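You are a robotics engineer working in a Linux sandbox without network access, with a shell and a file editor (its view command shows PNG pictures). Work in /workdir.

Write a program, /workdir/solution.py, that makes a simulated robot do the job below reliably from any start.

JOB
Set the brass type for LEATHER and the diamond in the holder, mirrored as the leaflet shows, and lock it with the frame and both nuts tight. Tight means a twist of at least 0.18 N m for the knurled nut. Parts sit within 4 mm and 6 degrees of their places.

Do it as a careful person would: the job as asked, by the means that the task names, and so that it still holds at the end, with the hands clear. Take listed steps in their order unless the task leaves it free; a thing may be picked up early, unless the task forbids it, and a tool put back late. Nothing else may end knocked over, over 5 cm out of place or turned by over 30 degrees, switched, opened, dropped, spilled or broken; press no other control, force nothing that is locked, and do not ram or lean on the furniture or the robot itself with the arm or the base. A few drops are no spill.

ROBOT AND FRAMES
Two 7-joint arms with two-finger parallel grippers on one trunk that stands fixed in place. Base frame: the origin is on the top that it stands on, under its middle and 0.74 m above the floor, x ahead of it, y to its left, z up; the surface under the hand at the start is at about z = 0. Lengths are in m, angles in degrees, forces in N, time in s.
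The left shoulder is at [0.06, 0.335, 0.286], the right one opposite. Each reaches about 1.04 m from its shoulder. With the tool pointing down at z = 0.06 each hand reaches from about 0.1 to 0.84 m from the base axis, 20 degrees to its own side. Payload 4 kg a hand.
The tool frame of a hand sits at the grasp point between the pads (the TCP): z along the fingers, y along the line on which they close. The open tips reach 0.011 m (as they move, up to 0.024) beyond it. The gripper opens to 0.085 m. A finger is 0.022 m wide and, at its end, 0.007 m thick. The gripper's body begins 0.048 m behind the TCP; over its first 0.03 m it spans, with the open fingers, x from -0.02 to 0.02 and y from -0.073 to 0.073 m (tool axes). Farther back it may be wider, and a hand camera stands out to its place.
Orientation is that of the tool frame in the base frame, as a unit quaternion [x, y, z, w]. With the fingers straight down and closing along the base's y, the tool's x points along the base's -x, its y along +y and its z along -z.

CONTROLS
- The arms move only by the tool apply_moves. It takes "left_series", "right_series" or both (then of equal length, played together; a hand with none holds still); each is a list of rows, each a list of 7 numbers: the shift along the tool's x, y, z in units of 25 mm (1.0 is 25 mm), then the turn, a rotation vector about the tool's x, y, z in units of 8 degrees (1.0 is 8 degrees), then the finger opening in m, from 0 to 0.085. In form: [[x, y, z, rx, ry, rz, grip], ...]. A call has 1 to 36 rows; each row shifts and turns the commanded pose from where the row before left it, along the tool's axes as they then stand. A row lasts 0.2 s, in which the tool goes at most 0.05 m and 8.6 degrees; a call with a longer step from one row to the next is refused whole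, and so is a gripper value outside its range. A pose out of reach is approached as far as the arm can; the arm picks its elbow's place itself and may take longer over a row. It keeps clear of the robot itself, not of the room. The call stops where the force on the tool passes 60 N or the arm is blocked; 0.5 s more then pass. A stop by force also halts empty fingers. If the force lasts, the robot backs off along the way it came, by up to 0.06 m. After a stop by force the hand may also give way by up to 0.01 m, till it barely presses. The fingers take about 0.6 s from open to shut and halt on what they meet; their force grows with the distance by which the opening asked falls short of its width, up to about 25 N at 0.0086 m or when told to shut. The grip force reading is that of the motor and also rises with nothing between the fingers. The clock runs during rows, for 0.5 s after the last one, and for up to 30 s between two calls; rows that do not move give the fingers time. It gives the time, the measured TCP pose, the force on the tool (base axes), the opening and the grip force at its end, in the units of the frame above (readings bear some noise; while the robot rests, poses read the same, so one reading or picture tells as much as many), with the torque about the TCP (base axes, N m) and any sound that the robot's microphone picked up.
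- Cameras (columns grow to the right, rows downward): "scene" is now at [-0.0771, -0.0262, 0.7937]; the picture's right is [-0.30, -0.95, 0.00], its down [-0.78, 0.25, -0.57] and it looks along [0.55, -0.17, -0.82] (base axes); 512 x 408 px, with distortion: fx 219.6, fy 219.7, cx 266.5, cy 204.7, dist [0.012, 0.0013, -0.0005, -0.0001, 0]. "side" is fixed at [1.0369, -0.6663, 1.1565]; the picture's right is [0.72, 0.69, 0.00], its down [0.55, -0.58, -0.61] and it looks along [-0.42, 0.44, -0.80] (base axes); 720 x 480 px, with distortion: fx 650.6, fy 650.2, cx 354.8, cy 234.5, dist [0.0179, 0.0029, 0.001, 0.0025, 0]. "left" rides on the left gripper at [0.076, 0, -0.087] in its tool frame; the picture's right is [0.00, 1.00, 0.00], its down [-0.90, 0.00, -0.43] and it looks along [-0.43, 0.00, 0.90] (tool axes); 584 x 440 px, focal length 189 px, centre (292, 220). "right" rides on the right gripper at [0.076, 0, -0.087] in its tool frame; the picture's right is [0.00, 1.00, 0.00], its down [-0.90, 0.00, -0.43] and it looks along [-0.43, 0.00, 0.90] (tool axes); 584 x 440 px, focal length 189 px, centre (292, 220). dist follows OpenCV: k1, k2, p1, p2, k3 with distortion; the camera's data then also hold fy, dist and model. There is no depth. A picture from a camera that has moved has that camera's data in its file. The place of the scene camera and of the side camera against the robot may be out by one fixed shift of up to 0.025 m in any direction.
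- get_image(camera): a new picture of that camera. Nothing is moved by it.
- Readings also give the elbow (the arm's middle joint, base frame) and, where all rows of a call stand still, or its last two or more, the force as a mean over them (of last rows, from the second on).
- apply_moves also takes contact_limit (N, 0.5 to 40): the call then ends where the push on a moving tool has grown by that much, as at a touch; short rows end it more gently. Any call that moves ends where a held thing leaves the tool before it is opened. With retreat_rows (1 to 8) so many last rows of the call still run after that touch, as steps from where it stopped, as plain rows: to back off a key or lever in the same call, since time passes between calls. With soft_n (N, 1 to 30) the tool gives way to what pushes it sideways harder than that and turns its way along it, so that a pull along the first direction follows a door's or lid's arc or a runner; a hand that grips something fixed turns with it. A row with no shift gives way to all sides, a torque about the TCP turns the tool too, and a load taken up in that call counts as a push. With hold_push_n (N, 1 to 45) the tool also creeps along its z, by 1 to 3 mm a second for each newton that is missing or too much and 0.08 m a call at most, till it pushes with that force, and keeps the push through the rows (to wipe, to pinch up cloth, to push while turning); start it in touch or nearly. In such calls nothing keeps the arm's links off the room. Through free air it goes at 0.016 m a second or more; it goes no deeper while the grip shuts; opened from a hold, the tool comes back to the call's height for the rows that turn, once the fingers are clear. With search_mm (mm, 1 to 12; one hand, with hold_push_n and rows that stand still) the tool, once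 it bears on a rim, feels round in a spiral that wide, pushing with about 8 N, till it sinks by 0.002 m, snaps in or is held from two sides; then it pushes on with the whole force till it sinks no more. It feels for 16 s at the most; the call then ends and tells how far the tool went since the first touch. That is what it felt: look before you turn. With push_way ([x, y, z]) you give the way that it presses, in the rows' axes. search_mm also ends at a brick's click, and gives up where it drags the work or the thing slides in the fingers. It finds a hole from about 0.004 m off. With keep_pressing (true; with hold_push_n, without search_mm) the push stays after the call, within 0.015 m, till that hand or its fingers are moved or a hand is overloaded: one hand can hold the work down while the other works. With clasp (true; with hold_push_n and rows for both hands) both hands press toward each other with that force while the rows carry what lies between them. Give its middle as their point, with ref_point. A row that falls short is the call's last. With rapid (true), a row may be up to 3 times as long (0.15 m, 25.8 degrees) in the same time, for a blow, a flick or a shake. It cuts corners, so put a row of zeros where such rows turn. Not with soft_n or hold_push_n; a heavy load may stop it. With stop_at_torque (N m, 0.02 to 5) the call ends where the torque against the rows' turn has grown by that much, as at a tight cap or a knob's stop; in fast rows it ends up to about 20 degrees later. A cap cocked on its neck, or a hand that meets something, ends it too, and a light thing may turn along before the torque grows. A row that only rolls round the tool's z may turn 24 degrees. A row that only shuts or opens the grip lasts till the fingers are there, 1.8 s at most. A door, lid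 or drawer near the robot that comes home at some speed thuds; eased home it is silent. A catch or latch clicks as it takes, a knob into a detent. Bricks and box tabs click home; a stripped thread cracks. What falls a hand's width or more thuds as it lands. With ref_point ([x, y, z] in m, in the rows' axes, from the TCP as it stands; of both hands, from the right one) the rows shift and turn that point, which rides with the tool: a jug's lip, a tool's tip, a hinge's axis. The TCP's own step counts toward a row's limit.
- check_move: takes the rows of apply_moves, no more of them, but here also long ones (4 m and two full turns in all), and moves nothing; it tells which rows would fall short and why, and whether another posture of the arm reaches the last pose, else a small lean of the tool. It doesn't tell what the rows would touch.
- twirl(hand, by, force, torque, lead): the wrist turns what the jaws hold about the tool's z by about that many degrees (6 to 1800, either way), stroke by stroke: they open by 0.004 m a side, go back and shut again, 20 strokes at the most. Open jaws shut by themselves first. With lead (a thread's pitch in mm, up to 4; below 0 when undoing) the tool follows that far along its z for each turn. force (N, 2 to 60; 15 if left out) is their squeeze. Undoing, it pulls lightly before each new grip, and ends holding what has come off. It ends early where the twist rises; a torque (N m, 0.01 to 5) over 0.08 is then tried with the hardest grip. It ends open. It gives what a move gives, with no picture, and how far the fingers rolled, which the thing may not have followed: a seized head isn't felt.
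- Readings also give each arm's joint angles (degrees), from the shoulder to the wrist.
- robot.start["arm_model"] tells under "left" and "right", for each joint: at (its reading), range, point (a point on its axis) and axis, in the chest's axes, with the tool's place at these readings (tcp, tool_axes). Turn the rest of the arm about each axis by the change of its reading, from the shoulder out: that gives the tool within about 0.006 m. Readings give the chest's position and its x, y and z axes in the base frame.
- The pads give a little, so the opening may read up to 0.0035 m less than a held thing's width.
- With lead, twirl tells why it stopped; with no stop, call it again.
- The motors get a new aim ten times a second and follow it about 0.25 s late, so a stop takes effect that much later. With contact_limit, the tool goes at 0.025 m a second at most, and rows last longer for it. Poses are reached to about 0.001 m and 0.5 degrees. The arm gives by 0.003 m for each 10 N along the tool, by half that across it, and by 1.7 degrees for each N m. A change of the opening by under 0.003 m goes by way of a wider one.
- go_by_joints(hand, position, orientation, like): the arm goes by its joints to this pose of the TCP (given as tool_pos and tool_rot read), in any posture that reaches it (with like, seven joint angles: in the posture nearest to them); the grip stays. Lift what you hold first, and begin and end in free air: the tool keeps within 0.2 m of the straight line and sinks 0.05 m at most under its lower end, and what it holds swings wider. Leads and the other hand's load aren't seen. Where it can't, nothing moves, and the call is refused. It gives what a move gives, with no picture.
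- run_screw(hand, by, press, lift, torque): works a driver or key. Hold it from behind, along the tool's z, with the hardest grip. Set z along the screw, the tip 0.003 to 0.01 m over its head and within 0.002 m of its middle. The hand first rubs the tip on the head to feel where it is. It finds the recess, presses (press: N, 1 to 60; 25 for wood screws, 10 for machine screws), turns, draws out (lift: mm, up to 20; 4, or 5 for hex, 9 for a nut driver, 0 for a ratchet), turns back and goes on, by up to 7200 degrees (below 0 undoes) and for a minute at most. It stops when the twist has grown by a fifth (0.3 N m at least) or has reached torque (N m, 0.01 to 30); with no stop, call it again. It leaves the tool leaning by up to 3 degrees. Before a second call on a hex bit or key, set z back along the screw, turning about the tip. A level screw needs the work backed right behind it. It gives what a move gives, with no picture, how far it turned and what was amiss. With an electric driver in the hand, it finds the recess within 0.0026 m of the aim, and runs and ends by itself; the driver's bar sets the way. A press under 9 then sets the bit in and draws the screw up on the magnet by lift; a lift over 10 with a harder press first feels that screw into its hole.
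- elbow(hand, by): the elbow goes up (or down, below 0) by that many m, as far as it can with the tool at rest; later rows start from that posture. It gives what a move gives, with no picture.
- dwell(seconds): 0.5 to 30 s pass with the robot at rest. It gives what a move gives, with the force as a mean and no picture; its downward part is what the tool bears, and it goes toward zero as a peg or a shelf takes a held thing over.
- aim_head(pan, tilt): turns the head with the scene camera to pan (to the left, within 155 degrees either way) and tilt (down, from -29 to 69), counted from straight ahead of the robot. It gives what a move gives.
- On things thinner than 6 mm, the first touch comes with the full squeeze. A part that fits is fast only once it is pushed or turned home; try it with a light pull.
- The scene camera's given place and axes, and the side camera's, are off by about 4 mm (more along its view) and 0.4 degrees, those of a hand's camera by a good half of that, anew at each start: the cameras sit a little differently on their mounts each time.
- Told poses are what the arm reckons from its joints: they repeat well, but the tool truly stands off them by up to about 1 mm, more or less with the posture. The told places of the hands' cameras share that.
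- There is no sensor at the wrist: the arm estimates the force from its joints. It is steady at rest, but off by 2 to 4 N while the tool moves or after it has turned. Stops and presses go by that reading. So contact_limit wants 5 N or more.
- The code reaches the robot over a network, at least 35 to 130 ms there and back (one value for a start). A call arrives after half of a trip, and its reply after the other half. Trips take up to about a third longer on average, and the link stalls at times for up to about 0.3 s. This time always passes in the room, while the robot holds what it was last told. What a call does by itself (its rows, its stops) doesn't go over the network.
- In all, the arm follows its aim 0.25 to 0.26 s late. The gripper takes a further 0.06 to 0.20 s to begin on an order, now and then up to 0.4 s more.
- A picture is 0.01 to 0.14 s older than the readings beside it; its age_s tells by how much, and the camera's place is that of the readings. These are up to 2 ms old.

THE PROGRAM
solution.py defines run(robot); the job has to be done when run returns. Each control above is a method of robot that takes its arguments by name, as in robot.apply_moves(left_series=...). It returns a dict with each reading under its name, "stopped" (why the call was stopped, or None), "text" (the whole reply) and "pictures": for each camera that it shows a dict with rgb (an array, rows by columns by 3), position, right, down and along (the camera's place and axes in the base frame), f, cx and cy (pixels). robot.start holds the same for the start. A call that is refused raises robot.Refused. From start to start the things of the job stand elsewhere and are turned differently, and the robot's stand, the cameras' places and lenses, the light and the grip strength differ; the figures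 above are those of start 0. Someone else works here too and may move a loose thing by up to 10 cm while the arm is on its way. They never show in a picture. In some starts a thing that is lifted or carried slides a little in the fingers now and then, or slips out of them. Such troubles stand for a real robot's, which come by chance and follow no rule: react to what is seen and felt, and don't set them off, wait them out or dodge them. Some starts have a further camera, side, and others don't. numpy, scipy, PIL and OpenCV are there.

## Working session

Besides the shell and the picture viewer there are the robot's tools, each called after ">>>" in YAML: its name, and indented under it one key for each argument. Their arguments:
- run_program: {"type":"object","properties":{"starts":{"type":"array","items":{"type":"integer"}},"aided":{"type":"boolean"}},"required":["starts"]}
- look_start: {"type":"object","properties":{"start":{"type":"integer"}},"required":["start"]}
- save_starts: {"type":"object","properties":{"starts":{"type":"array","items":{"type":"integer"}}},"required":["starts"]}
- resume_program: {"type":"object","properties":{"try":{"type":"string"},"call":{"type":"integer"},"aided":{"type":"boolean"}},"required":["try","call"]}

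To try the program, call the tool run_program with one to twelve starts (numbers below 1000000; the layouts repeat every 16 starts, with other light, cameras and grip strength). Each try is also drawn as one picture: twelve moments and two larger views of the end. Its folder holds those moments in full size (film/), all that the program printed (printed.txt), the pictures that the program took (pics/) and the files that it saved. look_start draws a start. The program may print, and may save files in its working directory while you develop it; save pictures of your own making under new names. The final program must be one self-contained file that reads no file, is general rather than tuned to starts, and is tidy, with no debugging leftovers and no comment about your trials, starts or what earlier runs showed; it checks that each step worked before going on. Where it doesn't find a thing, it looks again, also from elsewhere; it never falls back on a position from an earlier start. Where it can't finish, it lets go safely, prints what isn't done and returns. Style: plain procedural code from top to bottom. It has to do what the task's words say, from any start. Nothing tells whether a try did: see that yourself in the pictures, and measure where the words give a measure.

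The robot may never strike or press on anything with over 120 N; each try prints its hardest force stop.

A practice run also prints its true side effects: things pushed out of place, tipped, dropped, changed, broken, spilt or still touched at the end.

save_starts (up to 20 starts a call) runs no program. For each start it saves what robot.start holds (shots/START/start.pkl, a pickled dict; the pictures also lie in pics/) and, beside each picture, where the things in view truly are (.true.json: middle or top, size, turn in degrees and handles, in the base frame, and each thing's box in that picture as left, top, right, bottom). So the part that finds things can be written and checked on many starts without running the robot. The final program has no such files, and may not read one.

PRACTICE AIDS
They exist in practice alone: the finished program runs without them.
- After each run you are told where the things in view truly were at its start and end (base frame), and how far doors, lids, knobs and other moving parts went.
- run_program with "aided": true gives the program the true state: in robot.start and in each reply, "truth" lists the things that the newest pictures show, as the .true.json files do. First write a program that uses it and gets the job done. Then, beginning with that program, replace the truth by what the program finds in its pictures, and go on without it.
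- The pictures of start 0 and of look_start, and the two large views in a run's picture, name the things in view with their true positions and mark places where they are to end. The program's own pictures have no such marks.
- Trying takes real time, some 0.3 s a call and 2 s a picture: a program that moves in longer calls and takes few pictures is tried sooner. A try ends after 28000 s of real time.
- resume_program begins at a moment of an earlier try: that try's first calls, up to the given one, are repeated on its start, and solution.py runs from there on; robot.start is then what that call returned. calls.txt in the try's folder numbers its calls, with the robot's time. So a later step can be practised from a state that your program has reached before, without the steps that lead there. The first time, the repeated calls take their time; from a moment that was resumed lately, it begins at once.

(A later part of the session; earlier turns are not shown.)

```bash
cd /workdir && wc -l src/* && cat build.sh && cat src/10_head* src/20_model* src/25_hand*
```

```text
   80 src/10_head.py
   92 src/20_model.py
   34 src/25_hand.py
  123 src/30_pictures.py
  164 src/40_arms.py
   89 src/45_moves.py
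   84 src/50_edges.py
  167 src/55_brass.py
   29 src/60_room.py
  130 src/65_looking.py
  149 src/70_grasps.py
   46 src/90_main.py
 1187 total
#!/bin/bash
# usage: build.sh [dev files...]   (no args: the final program)
cd /workdir
cat src/*.py "$@" > solution.py
python3 -m py_compile solution.py && wc -l solution.py
"""Set a mirrored line of brass type in its holder and lock it with the frame and two nuts.

Lengths are in metres and angles in degrees. A pose is a pair (position, rotation matrix).
"""
import itertools
from types import SimpleNamespace

import cv2
import numpy as np
from scipy.optimize import least_squares
from scipy.spatial.transform import Rotation

cv2.setNumThreads(1)

X, Y, Z = np.eye(3)
HANDS = ("left", "right")
OTHER = {"left": "right", "right": "left"}
ON_THE_LEVEL, ANY_WAY = (0, 1, 5), (0, 1, 2, 3, 4, 5)


# ---------------------------------------------------------------- geometry

def turn(axis, degrees):
    """Rotation matrices about one axis, for one angle or for an array of angles."""
    angle = np.radians(np.asarray(degrees, float))[..., None, None]
    cross = np.cross(np.eye(3), axis)
    return np.eye(3) + np.sin(angle) * cross + (1 - np.cos(angle)) * (cross @ cross)


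def unit(vector):
    return vector / (np.linalg.norm(vector, axis=-1, keepdims=True) + 1e-12)


def place(pose, points):
    """Points given in the frame of a pose, in the frame that the pose is given in."""
    return np.asarray(points, float) @ pose[1].T + pose[0]


def local(pose, points):
    return (np.asarray(points, float) - pose[0]) @ pose[1]


def compose(outer, inner):
    return place(outer, inner[0]), outer[1] @ inner[1]


def inverse(pose):
    return -pose[0] @ pose[1], pose[1].T


def shifted(pose, shift):
    return pose[0] + shift, pose[1]


def changed(pose, freedoms, values):
    """A pose shifted (mm) and turned (degrees) in those of its own six freedoms that are named."""
    change = np.zeros(6)
    change[list(freedoms)] = values
    return compose(pose, (change[:3] / 1000, Rotation.from_rotvec(change[3:], degrees=True).as_matrix()))


def flat_pose(x, y, z, yaw):
    return np.array([x, y, z], float), turn(Z, yaw)


def angle_between(first, second):
    return np.degrees(Rotation.from_matrix(first.T @ second).magnitude())


def corners(xs, ys, zs):
    return np.array(list(itertools.product(xs, ys, zs)), float)


def tool_down(yaw, lean=0):
    """The tool pointing down, its camera toward yaw; a lean above 0 lifts the camera's side."""
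    return turn(Z, yaw) @ turn(Y, -lean) @ turn(X, 180)


def yaw_of(axes):
    return np.degrees(np.arctan2(axes[1, 0], axes[0, 0]))


# ---------------------------------------------------------------- the things of the job

# The frame of a loose part is at its middle; a type's letter faces +z and stands toward +y.
LINE = "LEATHERD"
TYPE_WIDTHS = {"L": 0.015, "E": 0.016, "A": 0.020, "T": 0.017, "H": 0.019, "R": 0.021, "D": 0.013,
               "F": 0.014, "N": 0.022}
FOOT_DEPTH, BODY_DEPTH, TYPE_HEIGHT = 0.025, 0.019, 0.024
SLOT_END, STUDS, BOARD_TOP = 0.0703, (-0.1055, 0.1055), 0.009
# The mirrored letters, and the diamond D, as lines through points of a square from -1 to 1.
STROKES = {"L": [[(1, 1), (1, -1), (-1, -1)]],
           "E": [[(-1, 1), (1, 1), (1, -1), (-1, -1)], [(1, 0), (-0.5, 0)]],
           "A": [[(-1, -1), (0, 1), (1, -1)], [(-0.55, -0.36), (0.55, -0.36)]],
           "T": [[(-1, 1), (1, 1)], [(0, 1), (0, -1)]],
           "H": [[(-1, -1), (-1, 1)], [(1, -1), (1, 1)], [(-1, 0), (1, 0)]],
           "R": [[(1, -1), (1, 1), (-0.3, 1), (-0.9, 0.62), (-0.88, 0.25), (-0.3, 0), (1, 0)],
                 [(0, 0), (-0.97, -1)]],
           "D": [[(0, 0.8), (0.95, 0), (0, -0.8), (-0.95, 0), (0, 0.8)]],
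           "F": [[(-1, 1), (1, 1), (1, -1)], [(1, 0), (-0.5, 0)]],
           "N": [[(1, -1), (1, 1), (-1, -1), (-1, 1)]]}
# Paints say: belongs to the part, belongs to its face, is bright there. A nut's face is the hole with its rim.
BRASS, PLATE, LETTER = (255, 0, 0), (255, 255, 0), (255, 255, 255)


def type_shapes(letter):
    """A type as convex shapes in drawing order: (corners, paint, side along z from which it shows)."""
    half = TYPE_WIDTHS[letter] / 2
    shapes = [(corners((-half, half), (-FOOT_DEPTH / 2, FOOT_DEPTH / 2), (-0.012, -0.0052)), BRASS, 0),
              (corners((-half, half), (-BODY_DEPTH / 2, BODY_DEPTH / 2), (-0.012, 0.0108)), BRASS, 0),
              (corners((0.0008 - half, half - 0.0008), (-0.0087, 0.0087), [0.011]), PLATE, 1)]
    for stroke in STROKES[letter]:
        for start, end in itertools.pairwise(np.array(stroke) * [half - 0.003, 0.0065]):
            way = turn(Z, np.degrees(np.arctan2(*(end - start)[::-1])))
            bar = corners((-0.0011, np.linalg.norm(end - start) + 0.0011), (-0.0013, 0.0013), (0.011, 0.012))
            shapes.append((place((np.append(start, 0), way), bar), LETTER, 1))
    return shapes


def disc(radius, *heights):
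    return np.vstack([turn(Z, np.arange(0, 360, 20)) @ (radius, 0, height) for height in heights])


SHAPES = {letter: type_shapes(letter) for letter in TYPE_WIDTHS}
SHAPES["nut"] = [(disc(0.013, -0.0005, 0.0115), BRASS, 0), (disc(0.0085, -0.0115, 0.0), BRASS, 0),
                 *[(disc(radius, side * 0.0115), paint, side) for side in (1, -1)
                   for radius, paint in ((0.0065, LETTER), (0.0031, PLATE))]]
OUTLINES = {kind: np.vstack([shapes[0][0], shapes[1][0]]) for kind, shapes in SHAPES.items()}
OUTLINES["frame"] = corners((-0.122, 0.122), (-0.022, 0.022), (-0.0025, 0.0025))
# The ways in which a type lies, and those in which a nut comes to rest.
TYPE_RESTS = [turn(Y, 90), turn(Y, -90), turn(X, 100), turn(X, -100), turn(X, 180)]
NUT_RESTS = [np.eye(3), turn(X, 180), turn(X, 90), turn(X, 68)]


def seats():
    """Each part in the order of setting, with its pose in the holder's frame: the line runs toward -x."""
    widths = np.array([TYPE_WIDTHS[letter] for letter in LINE])
    middles = SLOT_END - np.cumsum(widths + 0.0003) + widths / 2
    middles[-1] += 0.0006
    return ([(letter, flat_pose(x, 0, 0.036, 0)) for letter, x in zip(LINE, middles)]
            + [("frame", flat_pose(0, 0, 0.0335, 0))] + [("nut", flat_pose(x, 0, 0.0475, 0)) for x in STUDS])


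def rim(half_length, half_width, height, wall, side=1):
    """Points on the upper edge of a block (side 1) or of a recess (side -1): place, way the wall faces, its height."""
    along = np.linspace(-half_length + 0.004, half_length - 0.004, int(half_length / 0.004))
    across = np.linspace(-half_width + 0.003, half_width - 0.003, 7)
    return np.array([(x, sign * half_width, height, 0, sign * side, 0, wall) for sign in (1, -1) for x in along]
                    + [(sign * half_length, y, height, sign * side, 0, 0, wall) for sign in (1, -1) for y in across])


HOLDER_EDGES = np.vstack([rim(0.125, 0.024, 0.031, 0.007), rim(SLOT_END, 0.0134, 0.031, 0.007, -1),
                          rim(0.135, 0.040, 0.010, 0.010)[:-14]])
FRAME_EDGES = np.vstack([rim(0.122, 0.022, 0.0025, 0.005), rim(0.0708, 0.0107, 0.0025, 0.005, -1)])

# Patterns by which the larger things are found: layers of (material, height, rectangles).
HOLDER_PATTERN = [
    ("pale", 0.031, [(-0.122, 0.122, -0.021, 0.021)]),
    ("brown", 0.010, [(-0.13, 0.13, 0.028, 0.039), (-0.13, 0.13, -0.039, -0.028)]),
    ("table", 0.0, [(-0.14, 0.14, 0.046, 0.07), (-0.14, 0.14, -0.07, -0.046)]),
    ("table", 0.0, [(0.141, 0.16, 0.018, 0.04), (0.141, 0.16, -0.04, -0.018),
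                    (-0.16, -0.141, 0.018, 0.04), (-0.16, -0.141, -0.04, -0.018)])]
LEAFLET_PATTERN = [
    ("table", 0.0, [(-0.21, 0.21, -0.03, -0.004)]),
    ("pale", 0.010, [(-0.205, 0.205, 0.001, 0.010)]),
    ("dark", 0.040, [(0.085, 0.18, 0.015, 0.026), (-0.047, 0.047, 0.017, 0.028)]),
    ("pale", 0.075, [(-0.18, 0.19, 0.035, 0.042)])]
FRAME_PATTERN = [
    ("slate", 0.026, [(-0.12, -0.08, -0.02, 0.02), (0.08, 0.12, -0.02, 0.02)]),
    ("slate", 0.026, [(-0.08, 0.08, 0.012, 0.021), (-0.08, 0.08, -0.021, -0.012)]),
    ("warm", 0.009, [(-0.12, 0.12, 0.035, 0.05)]), ("warm", 0.009, [(-0.12, 0.12, -0.05, -0.035)]),
    ("warm", 0.009, [(0.135, 0.15, -0.02, 0.02), (-0.15, -0.135, -0.02, 0.02)])]


# ---------------------------------------------------------------- the hand

CAMERA_MOUNT = np.array([0.0758, 0.0, -0.0871]), turn(Y, -25.48) @ turn(Z, 90)
WIDE_OPEN = 0.085


def tip_reach(opening):
    """How far the fingertips stand beyond the TCP; they swing forward as they shut."""
    return 0.024 - 0.94 * (0.057 - np.sqrt(0.057 ** 2 - (opening / 2 - 0.005) ** 2))


def hand_hulls(opening):
    """Convex point clouds, in the tool frame, that cover the fingers and their links."""
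    tip, inner = tip_reach(opening), opening / 2
    pad = corners((-0.011, 0.011), (inner, inner + 0.007), [tip])
    root = corners((-0.012, 0.012), (inner, inner + 0.015), [tip - 0.037])
    knee = corners((-0.019, 0.019), (inner - 0.002, inner + 0.030), [tip - 0.047])
    body = corners((-0.02, 0.02), (0.0, 0.058 + 0.18 * opening), (-0.05, -0.075))
    half = [np.vstack([pad, root]), np.vstack([root, knee]), np.vstack([knee, body])]
    return half + [cloud * [1, -1, 1] for cloud in half]


def hand_balls(opening):
    """Balls (x, y, z, radius), in the tool frame, that stand for the hand among obstacles."""
    tip, inner = tip_reach(opening), opening / 2
    finger = [(x, inner + y * (0.007 + 0.2 * back), tip - back, 0)
              for x in (-0.011, 0, 0.011) for y in (0, 1) for back in (0, 0.009, 0.018, 0.028)]
    finger += [(x, inner + 0.014, tip - 0.047, 0.015) for x in (-0.007, 0.007)]
    finger += [(0, 0.040 + 0.18 * opening, -0.06, 0.022), (0, 0.018, -0.068, 0.024)]
    body = [(0, 0, -0.11, 0.048), (-0.04, 0, -0.1, 0.032), (0.05, 0, -0.1, 0.025), (0.084, 0, -0.1, 0.024),
            (0.055, 0, -0.15, 0.04)]
    return np.vstack([finger, np.array(finger) * [1, -1, 1, 1], body])
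```

```bash
cd /workdir && cat src/30_* src/40_* src/45_*
```

```text
# ---------------------------------------------------------------- pictures

def project(view, points):
    """Pixel places (column, row) of points; those behind the camera land far outside."""
    seen = local(view["pose"], points)
    depth = np.maximum(seen[..., 2], 1e-3)
    x, y = seen[..., 0] / depth, seen[..., 1] / depth
    bend = 1 + view["bend"] * np.minimum(x * x + y * y, 9)
    pixels = np.stack([x, y], -1) * (view["f"] * bend)[..., None] + view["centre"]
    return np.where(seen[..., 2:] > 1e-3, np.clip(pixels, -9000, 9000), -9000)


def on_plane(view, pixel, height):
    """The point at a given height that a hand camera's pixel looks at."""
    ray = view["pose"][1] @ np.append((np.asarray(pixel) - view["centre"]) / view["f"], 1)
    return view["pose"][0] + ray * (height - view["pose"][0][2]) / min(ray[2], -1e-3)


def sample(image, pixels, outside=0):
    pixels = pixels.astype(np.float32)
    return cv2.remap(image, pixels[..., 0], pixels[..., 1], cv2.INTER_LINEAR, borderValue=outside)


def hull_mask(view, clouds, grow):
    """The pixels that some of the convex point clouds cover, widened by grow pixels."""
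    mask = np.zeros(view["rgb"].shape[:2], np.uint8)
    for cloud in clouds:
        pixels = project(view, cloud)
        if pixels.min() > -9000:
            cv2.fillConvexPoly(mask, cv2.convexHull(np.round(pixels).astype(np.int32)), 1)
    return cv2.dilate(mask, np.ones((2 * grow + 1, 2 * grow + 1), np.uint8)) > 0


def log_colours(rgb):
    """Redness, blueness and brightness, as logarithms."""
    level = np.log(np.asarray(rgb, np.float32) + 8)
    return np.stack([level[..., 0] - level[..., 1], level[..., 2] - level[..., 1], level[..., 1]], -1)


def make_view(picture, camera_error=np.zeros(6)):
    """A picture with its camera's pose, corrected for the error of its mount."""
    axes = Rotation.from_matrix(np.array([picture["right"], picture["down"], picture["along"]]).T)
    told = np.array(picture["position"], float), axes.as_matrix()
    return {"rgb": picture["rgb"].astype(np.float32), "told": told, "pose": changed(told, ANY_WAY, camera_error),
            "f": picture["f"], "centre": np.array([picture["cx"], picture["cy"]]) - 0.5,
            "bend": picture.get("dist", [0])[0], "free": np.ones(picture["rgb"].shape[:2], bool)}


def table_colour(view, known=None):
    """The log colour of the pale green table top in a view, near a known one if that is given."""
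    colours = log_colours(view["rgb"][::3, ::3][view["free"][::3, ::3]])
    green = -(colours[:, 0] + colours[:, 1]) / 2
    if known is None:
        likely = (green > 0.065) & (green < 0.2) & (np.abs(colours[:, 0]) < 0.13) & (colours[:, 2] > 4.5)
    else:
        likely = (np.abs(colours - known) < [0.04, 0.05, 0.7]).all(1)
    if likely.sum() < 500:
        return known if known is not None else log_colours([172, 170, 138])
    return np.median(colours[likely], 0)


def ramp(value, zero, one):
    return np.clip((value - zero) / (one - zero), 0, 1).astype(np.float32)


def materials(view):
    """For each material, how much each pixel looks like it (0 to 1)."""
    if "materials" in view:
        return view["materials"]
    red, blue, bright = np.moveaxis(log_colours(cv2.GaussianBlur(view["rgb"], (0, 0), 0.7)) - view["table"], -1, 0)
    plain = ramp(np.abs(red), 0.10, 0.05) * ramp(bright, -0.9, -0.6)
    view["materials"] = {
        "table": plain * ramp(np.abs(blue), 0.08, 0.04),
        "pale": plain * ramp(blue, 0.04, 0.08),
        "dark": ramp(bright, -0.3, -0.75),
        "warm": ramp(bright, -0.9, -0.6) * ramp(blue - red, 0.08, 0.02),
        "brown": ramp(bright, -0.3, -0.7) * ramp(red, 0.04, 0.12) * ramp(blue, -0.1, 0.0),
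        "slate": ramp(bright, -0.15, -0.5) * ramp(blue - red, 0.0, 0.12),
        "wood": ramp(red, 0.08, 0.15) * ramp(blue, -0.03, -0.1) * ramp(blue, -0.5, -0.38),
        "brass": ramp(1 - np.exp(blue) - 0.8 * np.clip(red, 0, 0.21), 0.06, 0.32) * ramp(red, -0.12, -0.02)}
    return view["materials"]


def top_view(views, material, height, cells):
    """The mean look of a material over a level grid, and how many views show each cell."""
    total, count = 0, 0
    for view in views:
        pixels = project(view, cells + height * Z)
        shown = sample(view["free"].astype(np.float32), pixels)
        total, count = total + shown * sample(materials(view)[material], pixels), count + shown
    return total / np.maximum(count, 1e-3), count


def level_grid(centre, half, step):
    ticks = np.arange(-round(half / step), round(half / step) + 1) * step
    return np.stack(np.meshgrid(centre[0] + ticks, centre[1] + ticks, [0.0]), -1)[:, :, 0]


def match_pattern(views, pattern, centre, half, step, yaws):
    """The best (score, x, y, yaw) for a pattern of level patches of materials near a centre.

    Each layer of the pattern is (material, height, rectangles); a rectangle is (x0, x1, y0, y1).
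    """
    reach = max(np.abs(rectangles).max() for _, _, rectangles in pattern) * 1.15
    cells, window = level_grid(centre, half + reach, step), level_grid((0, 0), reach, step)
    rim = len(window) // 2
    layers = []
    for material, height, rectangles in pattern:
        look, count = top_view(views, material, height, cells)
        layers.append((np.where(count > 0.5, look, 0.3).astype(np.float32), rectangles))
    best = (-1.0, 0.0, 0.0, 0.0)
    for yaw in yaws:
        x, y, _ = np.moveaxis(window @ turn(Z, yaw), -1, 0)
        score = 1
        for look, rectangles in layers:
            kernel = sum(ramp(np.minimum(np.minimum(x - x0, x1 - x), np.minimum(y - y0, y1 - y)), -step / 2, step / 2)
                         for x0, x1, y0, y1 in rectangles)
            score = score * (cv2.matchTemplate(look, kernel / kernel.sum(), cv2.TM_CCORR) + 0.05)
        row, column = np.unravel_index(score.argmax(), score.shape)
        best = max(best, (float(score.max()) ** (1 / len(layers)), *cells[row + rim, column + rim, :2], yaw))
    return best


# ---------------------------------------------------------------- the arms and what is in their way

SHOULDERS = {"left": np.array([0.06, 0.335, 0.2856]), "right": np.array([0.06, -0.335, 0.2856])}
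JOINT_SIGNS = {"left": np.array([-1, 1, 1, 1, 1, 1, 1]), "right": np.array([1, 1, -1, 1, -1, 1, -1])}
JOINT_LOW = np.array([-160, -110, -140, 14, -140, -110, -165])
JOINT_HIGH = np.array([160, 110, 140, 139, 140, 110, 165])
JOINT_LEVERS = np.array([0.9, 0.9, 0.6, 0.6, 0.3, 0.35, 0.12])
UPPER_ARM, FOREARM, WRIST_TO_TCP = 0.4208, 0.3143, 0.3095
SWIVELS = np.arange(-70, 71, 10)
ARM_GAP, TRAVEL_GAP = 0.02, 0.015


def arm_pose(hand, joints):
    """The elbow, the wrist and the tool's pose for joint angles, or for an array of them."""
    angles = np.moveaxis(joints * JOINT_SIGNS[hand], -1, 0)
    axes = turn(Z, angles[0]) @ turn(Y, angles[1])
    elbow = SHOULDERS[hand] + UPPER_ARM * axes[..., 2]
    axes = axes @ turn(Z, angles[2]) @ turn(Y, angles[3])
    wrist = elbow + FOREARM * axes[..., 2]
    axes = axes @ turn(Z, angles[4]) @ turn(Y, angles[5]) @ turn(Z, angles[6] + 180)
    return elbow, wrist, (wrist + WRIST_TO_TCP * axes[..., 2], axes)


def bearing(direction, sign):
    """The turns about z and then y that point the z axis along each direction."""
    return (np.degrees(np.arctan2(sign * direction[:, 1], sign * direction[:, 0])),
            sign * np.degrees(np.arccos(np.clip(direction[:, 2], -1, 1))))


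def postures(hand, pose):
    """The joint angles for a tool pose, a row for each branch and swivel of the elbow, and which are usable."""
    span = pose[0] - WRIST_TO_TCP * pose[1][:, 2] - SHOULDERS[hand]
    length, along = np.linalg.norm(span), unit(span)
    up = unit(Z - along * along[2])
    foot = (UPPER_ARM ** 2 - FOREARM ** 2 + length ** 2) / (2 * length)
    upper = foot * along + np.sqrt(max(UPPER_ARM ** 2 - foot ** 2, 0)) * (turn(along, SWIVELS) @ up)
    branches = []
    for shoulder_sign, wrist_sign in itertools.product((1, -1), repeat=2):
        first, second = bearing(unit(upper), shoulder_sign)
        axes = turn(Z, first) @ turn(Y, second)
        third, fourth = bearing(np.einsum("nji,nj->ni", axes, unit(span - upper)), 1)
        rest = np.swapaxes(axes @ turn(Z, third) @ turn(Y, fourth), 1, 2) @ pose[1]
        fifth, sixth = bearing(rest[:, :, 2], wrist_sign)
        seventh = np.degrees(np.arctan2(-wrist_sign * rest[:, 2, 1], wrist_sign * rest[:, 2, 0]))
        branches.append(np.stack([first, second, third, fourth, fifth, sixth, seventh], 1))
    joints = np.vstack(branches) * JOINT_SIGNS[hand]
    return joints, ((joints > JOINT_LOW) & (joints < JOINT_HIGH)).all(1)


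def block(pose, low, high):
    """An obstacle: a box between two corners in the frame of a pose."""
    return place(pose, (np.array(low) + high) / 2), pose[1], (np.array(high) - low) / 2, 0.0


def rod(start, end, radius):
    """An obstacle: all that lies within a radius of a line."""
    start, end = np.array(start, float), np.array(end, float)
    axes = Rotation.align_vectors([end - start], [Z])[0].as_matrix()
    return (start + end) / 2, axes, Z * np.linalg.norm(end - start) / 2, radius


HEADROOM = block(flat_pose(0, 0, 0, 0), (-3, -3, -1), (3, 3, 0.035))


def gaps(points, radii, obstacles):
    """For each group of balls (the last axis but one), the least distance to the obstacles."""
    centres, axes, halves, roundings = (np.array(column, np.float32) for column in zip(*obstacles))
    inside = points.astype(np.float32) @ np.hstack(axes) - np.einsum("ni,nij->nj", centres, axes).ravel()
    x, y, z = np.moveaxis((np.abs(inside) - halves.ravel()).reshape(*points.shape[:-1], -1, 3), -1, 0)
    outside = np.sqrt(np.maximum(x, 0) ** 2 + np.maximum(y, 0) ** 2 + np.maximum(z, 0) ** 2)
    distance = outside + np.minimum(np.maximum(np.maximum(x, y), z), 0) - roundings
    return (distance.min(-1) - radii).min(-1)


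def robot_obstacles(hand, other_joints):
    """The mast, the feet of both arms and the whole of the other arm."""
    other = OTHER[hand]
    elbow, wrist, tool = arm_pose(other, other_joints)
    return [rod((0, 0, -0.05), (0, 0, 0.02), 0.05), rod((0, 0, 0.09), (-0.2, 0, 0.8), 0.025),
            block(flat_pose(0, 0, 0, 0), (-0.125, -0.04, 0.068), (0.07, 0.04, 0.102)),
            rod((-0.2, 0, 0.8), (-0.08, 0, 0.8), 0.09),
            rod(SHOULDERS[hand] * [1, 1, 0], SHOULDERS[hand], 0.052),
            rod(SHOULDERS[other] * [1, 1, 0], SHOULDERS[other], 0.065),
            rod(SHOULDERS[other], elbow, 0.07), rod(elbow, wrist, 0.065),
            rod(wrist, place(tool, (0, 0, -0.1)), 0.06), block(tool, (-0.065, -0.08, -0.18), (0.105, 0.08, 0.025))]


def obstacles_for(job, hand, ignore=None, other_joints=None):
    """All that is in the way of an arm, the table first; the other arm counts as parked unless it is given."""
    parts = [block(part.pose, OUTLINES[part.kind].min(0), OUTLINES[part.kind].max(0))
             for part in job.parts if part is not ignore and not part.held]
    return job.room + parts + robot_obstacles(hand, job.parking[OTHER[hand]] if other_joints is None else other_joints)


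def arm_gaps(hand, joints, obstacles):
    elbow, wrist, tool = arm_pose(hand, joints)
    links = [(SHOULDERS[hand], elbow, (0.45, 0.6, 0.75, 0.9, 1)), (elbow, wrist, (0.2, 0.4, 0.6, 0.8, 1)),
             (wrist, tool[0], (0.18, 0.36, 0.5))]
    points = np.stack([start + (end - start) * share for start, end, shares in links for share in shares], -2)
    return gaps(points, np.array([0.058] * 4 + [0.066] + [0.055] * 5 + [0.045] * 3), obstacles)


def hand_gaps(tool, balls, obstacles):
    return gaps(balls[:, :3] @ np.swapaxes(tool[1], -1, -2) + tool[0][..., None, :], balls[:, 3], obstacles)


def best_posture(job, hand, poses, obstacles):
    """The (cost, joint angles) at the first pose from which the arm passes through the others, or None."""
    first, usable = postures(hand, poses[0])
    cost = np.tile(np.abs(SWIVELS), 4) / 40 + np.abs(first - joints_of(job, hand)).max(1) / 100
    previous = first
    for pose in poses:
        joints, fits = postures(hand, pose)
        usable &= fits & (np.abs(joints - previous).max(1) < 45)
        if not usable.any():
            return None
        gap = arm_gaps(hand, joints[usable], obstacles)
        cost[usable] += 2 * ramp(gap, 0.07, ARM_GAP) / len(poses)
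        cost += 3 * ramp(np.minimum(joints - JOINT_LOW, JOINT_HIGH - joints).min(1), 20, 0) / len(poses)
        cost += 2 * ramp(np.abs(joints[:, 5]), 25, 0) / len(poses)
        usable[usable] = gap > ARM_GAP
        previous = joints
    best = np.where(usable, cost, np.inf).argmin()
    return (cost[best], first[best]) if usable[best] else None


def find_route(job, hand, goal):
    """Postures, the goal last, between which the joints can turn evenly with nothing in the way, or None."""
    start, obstacles = joints_of(job, hand), obstacles_for(job, hand, None, joints_of(job, OTHER[hand]))
    balls = np.vstack([hand_balls(job.reading[hand + "_width"]), job.load[hand]])

    def room(joints):
        return np.minimum(hand_gaps(arm_pose(hand, joints)[2], balls, obstacles + [HEADROOM]),
                          arm_gaps(hand, joints, obstacles))

    def free(first, second):
        way = np.linspace(first, second, int(np.radians(np.abs(second - first)) @ JOINT_LEVERS / 0.025) + 3)
        return room(way[1::5]).min() > least and room(way).min() > least

    def length(route):
        return np.abs(np.diff([start] + route, axis=0)).max(1).sum()

    least = min(TRAVEL_GAP, room(np.array([start, goal])).min() - 0.003)
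    if free(start, goal):
        return [goal]
    vias = []
    for end, rise in itertools.product((start, goal), (0.06, 0.15, 0.3)):
        joints, usable = postures(hand, shifted(arm_pose(hand, end)[2], rise * Z))
        vias += sorted(joints[usable], key=lambda via: np.abs(via - end).sum())[:1]
    draw = np.random.default_rng(0)
    scatter = draw.normal(0, 1, (150, 7)) * draw.uniform(8, 45, (150, 1))
    vias = np.clip(vias + list(start + draw.uniform(0, 1, (150, 1)) * (goal - start) + scatter), JOINT_LOW, JOINT_HIGH)
    vias = sorted(vias[room(vias) > 0.03], key=lambda via: length([via, goal]))
    leaving, arriving = [], []
    for via in vias:
        leaves, arrives = free(start, via), free(via, goal)
        if leaves and arrives:
            return [via, goal]
        leaving += [via] * int(leaves)
        arriving += [via] * int(arrives)
    routes = sorted(([first, second, goal] for first in leaving for second in arriving), key=length)
    return next((route for route in routes[:300] if free(route[0], route[1])), None)


# ---------------------------------------------------------------- moving

NO_LOAD = np.zeros((0, 4))


def joints_of(job, hand):
    return np.array(job.reading[hand + "_joint angles"], float)


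def tool_pose(job, hand):
    return (np.array(job.reading[hand + "_tool_pos"], float),
            Rotation.from_quat(job.reading[hand + "_tool_rot"]).as_matrix())


def take_reading(job, hand, reply, aim):
    """Keep a reply and the pose that later rows start from; True if the call ran to its end."""
    job.reading = reply
    job.aim[hand] = tool_pose(job, hand) if reply["stopped"] or aim is None else aim
    return not reply["stopped"]


def glide(job, hand, pose, step=0.02, **options):
    """Move the tool along a straight line; True if nothing stopped it."""
    start = job.aim[hand]
    spin = Rotation.from_matrix(start[1].T @ pose[1]).as_rotvec(degrees=True)
    count = min(int(max(np.linalg.norm(pose[0] - start[0]) / step, np.linalg.norm(spin) / 6)) + 1, 36)
    axes = start[1] @ Rotation.from_rotvec(np.outer(np.arange(count) / count, spin), degrees=True).as_matrix()
    rows = [[*shift, *(spin / count / 8), job.grip[hand]] for shift in (pose[0] - start[0]) @ axes / count / 0.025]
    return take_reading(job, hand, job.robot.apply_moves(**{hand + "_series": np.array(rows).tolist()}, **options), pose)


def set_grip(job, hand, opening):
    """Open or shut the fingers and give the opening that they come to."""
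    job.grip[hand] = float(np.clip(opening, 0, WIDE_OPEN))
    glide(job, hand, job.aim[hand])
    return job.reading[hand + "_width"]


def legs(hand, start, goal):
    """A turn of the joints, cut into legs on which the tool keeps close to a straight line."""
    way = arm_pose(hand, np.linspace(start, goal, 15))[2][0]
    line = np.linspace(way[0], way[-1], 15)
    if np.linalg.norm(way - line, axis=1).max() < 0.12 and way[:, 2].min() > line[:, 2].min() - 0.025:
        return [goal]
    return legs(hand, start, (start + goal) / 2) + legs(hand, (start + goal) / 2, goal)


def travel(job, hand, goal):
    """Take the arm through free air to a posture; True if it got there."""
    for via in find_route(job, hand, goal) or []:
        for joints in legs(hand, joints_of(job, hand), via):
            pose = arm_pose(hand, joints)[2]
            try:
                reply = job.robot.go_by_joints(hand=hand, position=pose[0].tolist(), like=joints.tolist(),
                                               orientation=Rotation.from_matrix(pose[1]).as_quat().tolist())
            except job.robot.Refused:
                return False
            if not take_reading(job, hand, reply, pose):
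                return False
        if via is goal:
            return True
    return False


def parking_posture(hand, room):
    """The arm raised over its own foot, out of the other arm's way."""
    choices = np.array([[swing, 10, 0, 45, 0, 40, 0] for swing in range(-30, 31, 10)], float)
    return choices[(np.minimum(arm_gaps(hand, choices, room), 0.045) - 1e-4 * np.abs(choices[:, 0])).argmax()]


def park(job, hand):
    return np.abs(joints_of(job, hand) - job.parking[hand]).max() < 10 or travel(job, hand, job.parking[hand])


def go(job, hand, joints):
    """Park the other arm and take this one to a posture; True if both got there."""
    return park(job, OTHER[hand]) and travel(job, hand, joints)


def go_to_best(job, hand, choices):
    """Take the hand to the start of the cheapest of some (cost, poses) in free air; gives the poses, or None."""
    obstacles, balls, found = obstacles_for(job, hand), hand_balls(job.grip[hand]), []
    for cost, poses in choices:
        if all(hand_gaps(pose, balls, obstacles + [HEADROOM]) > TRAVEL_GAP for pose in poses):
            posture = best_posture(job, hand, poses, obstacles)
            found += [(cost + posture[0], posture[1], poses)] if posture else []
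    return next((poses for _, joints, poses in sorted(found, key=lambda each: each[0])[:3] if go(job, hand, joints)), None)
```

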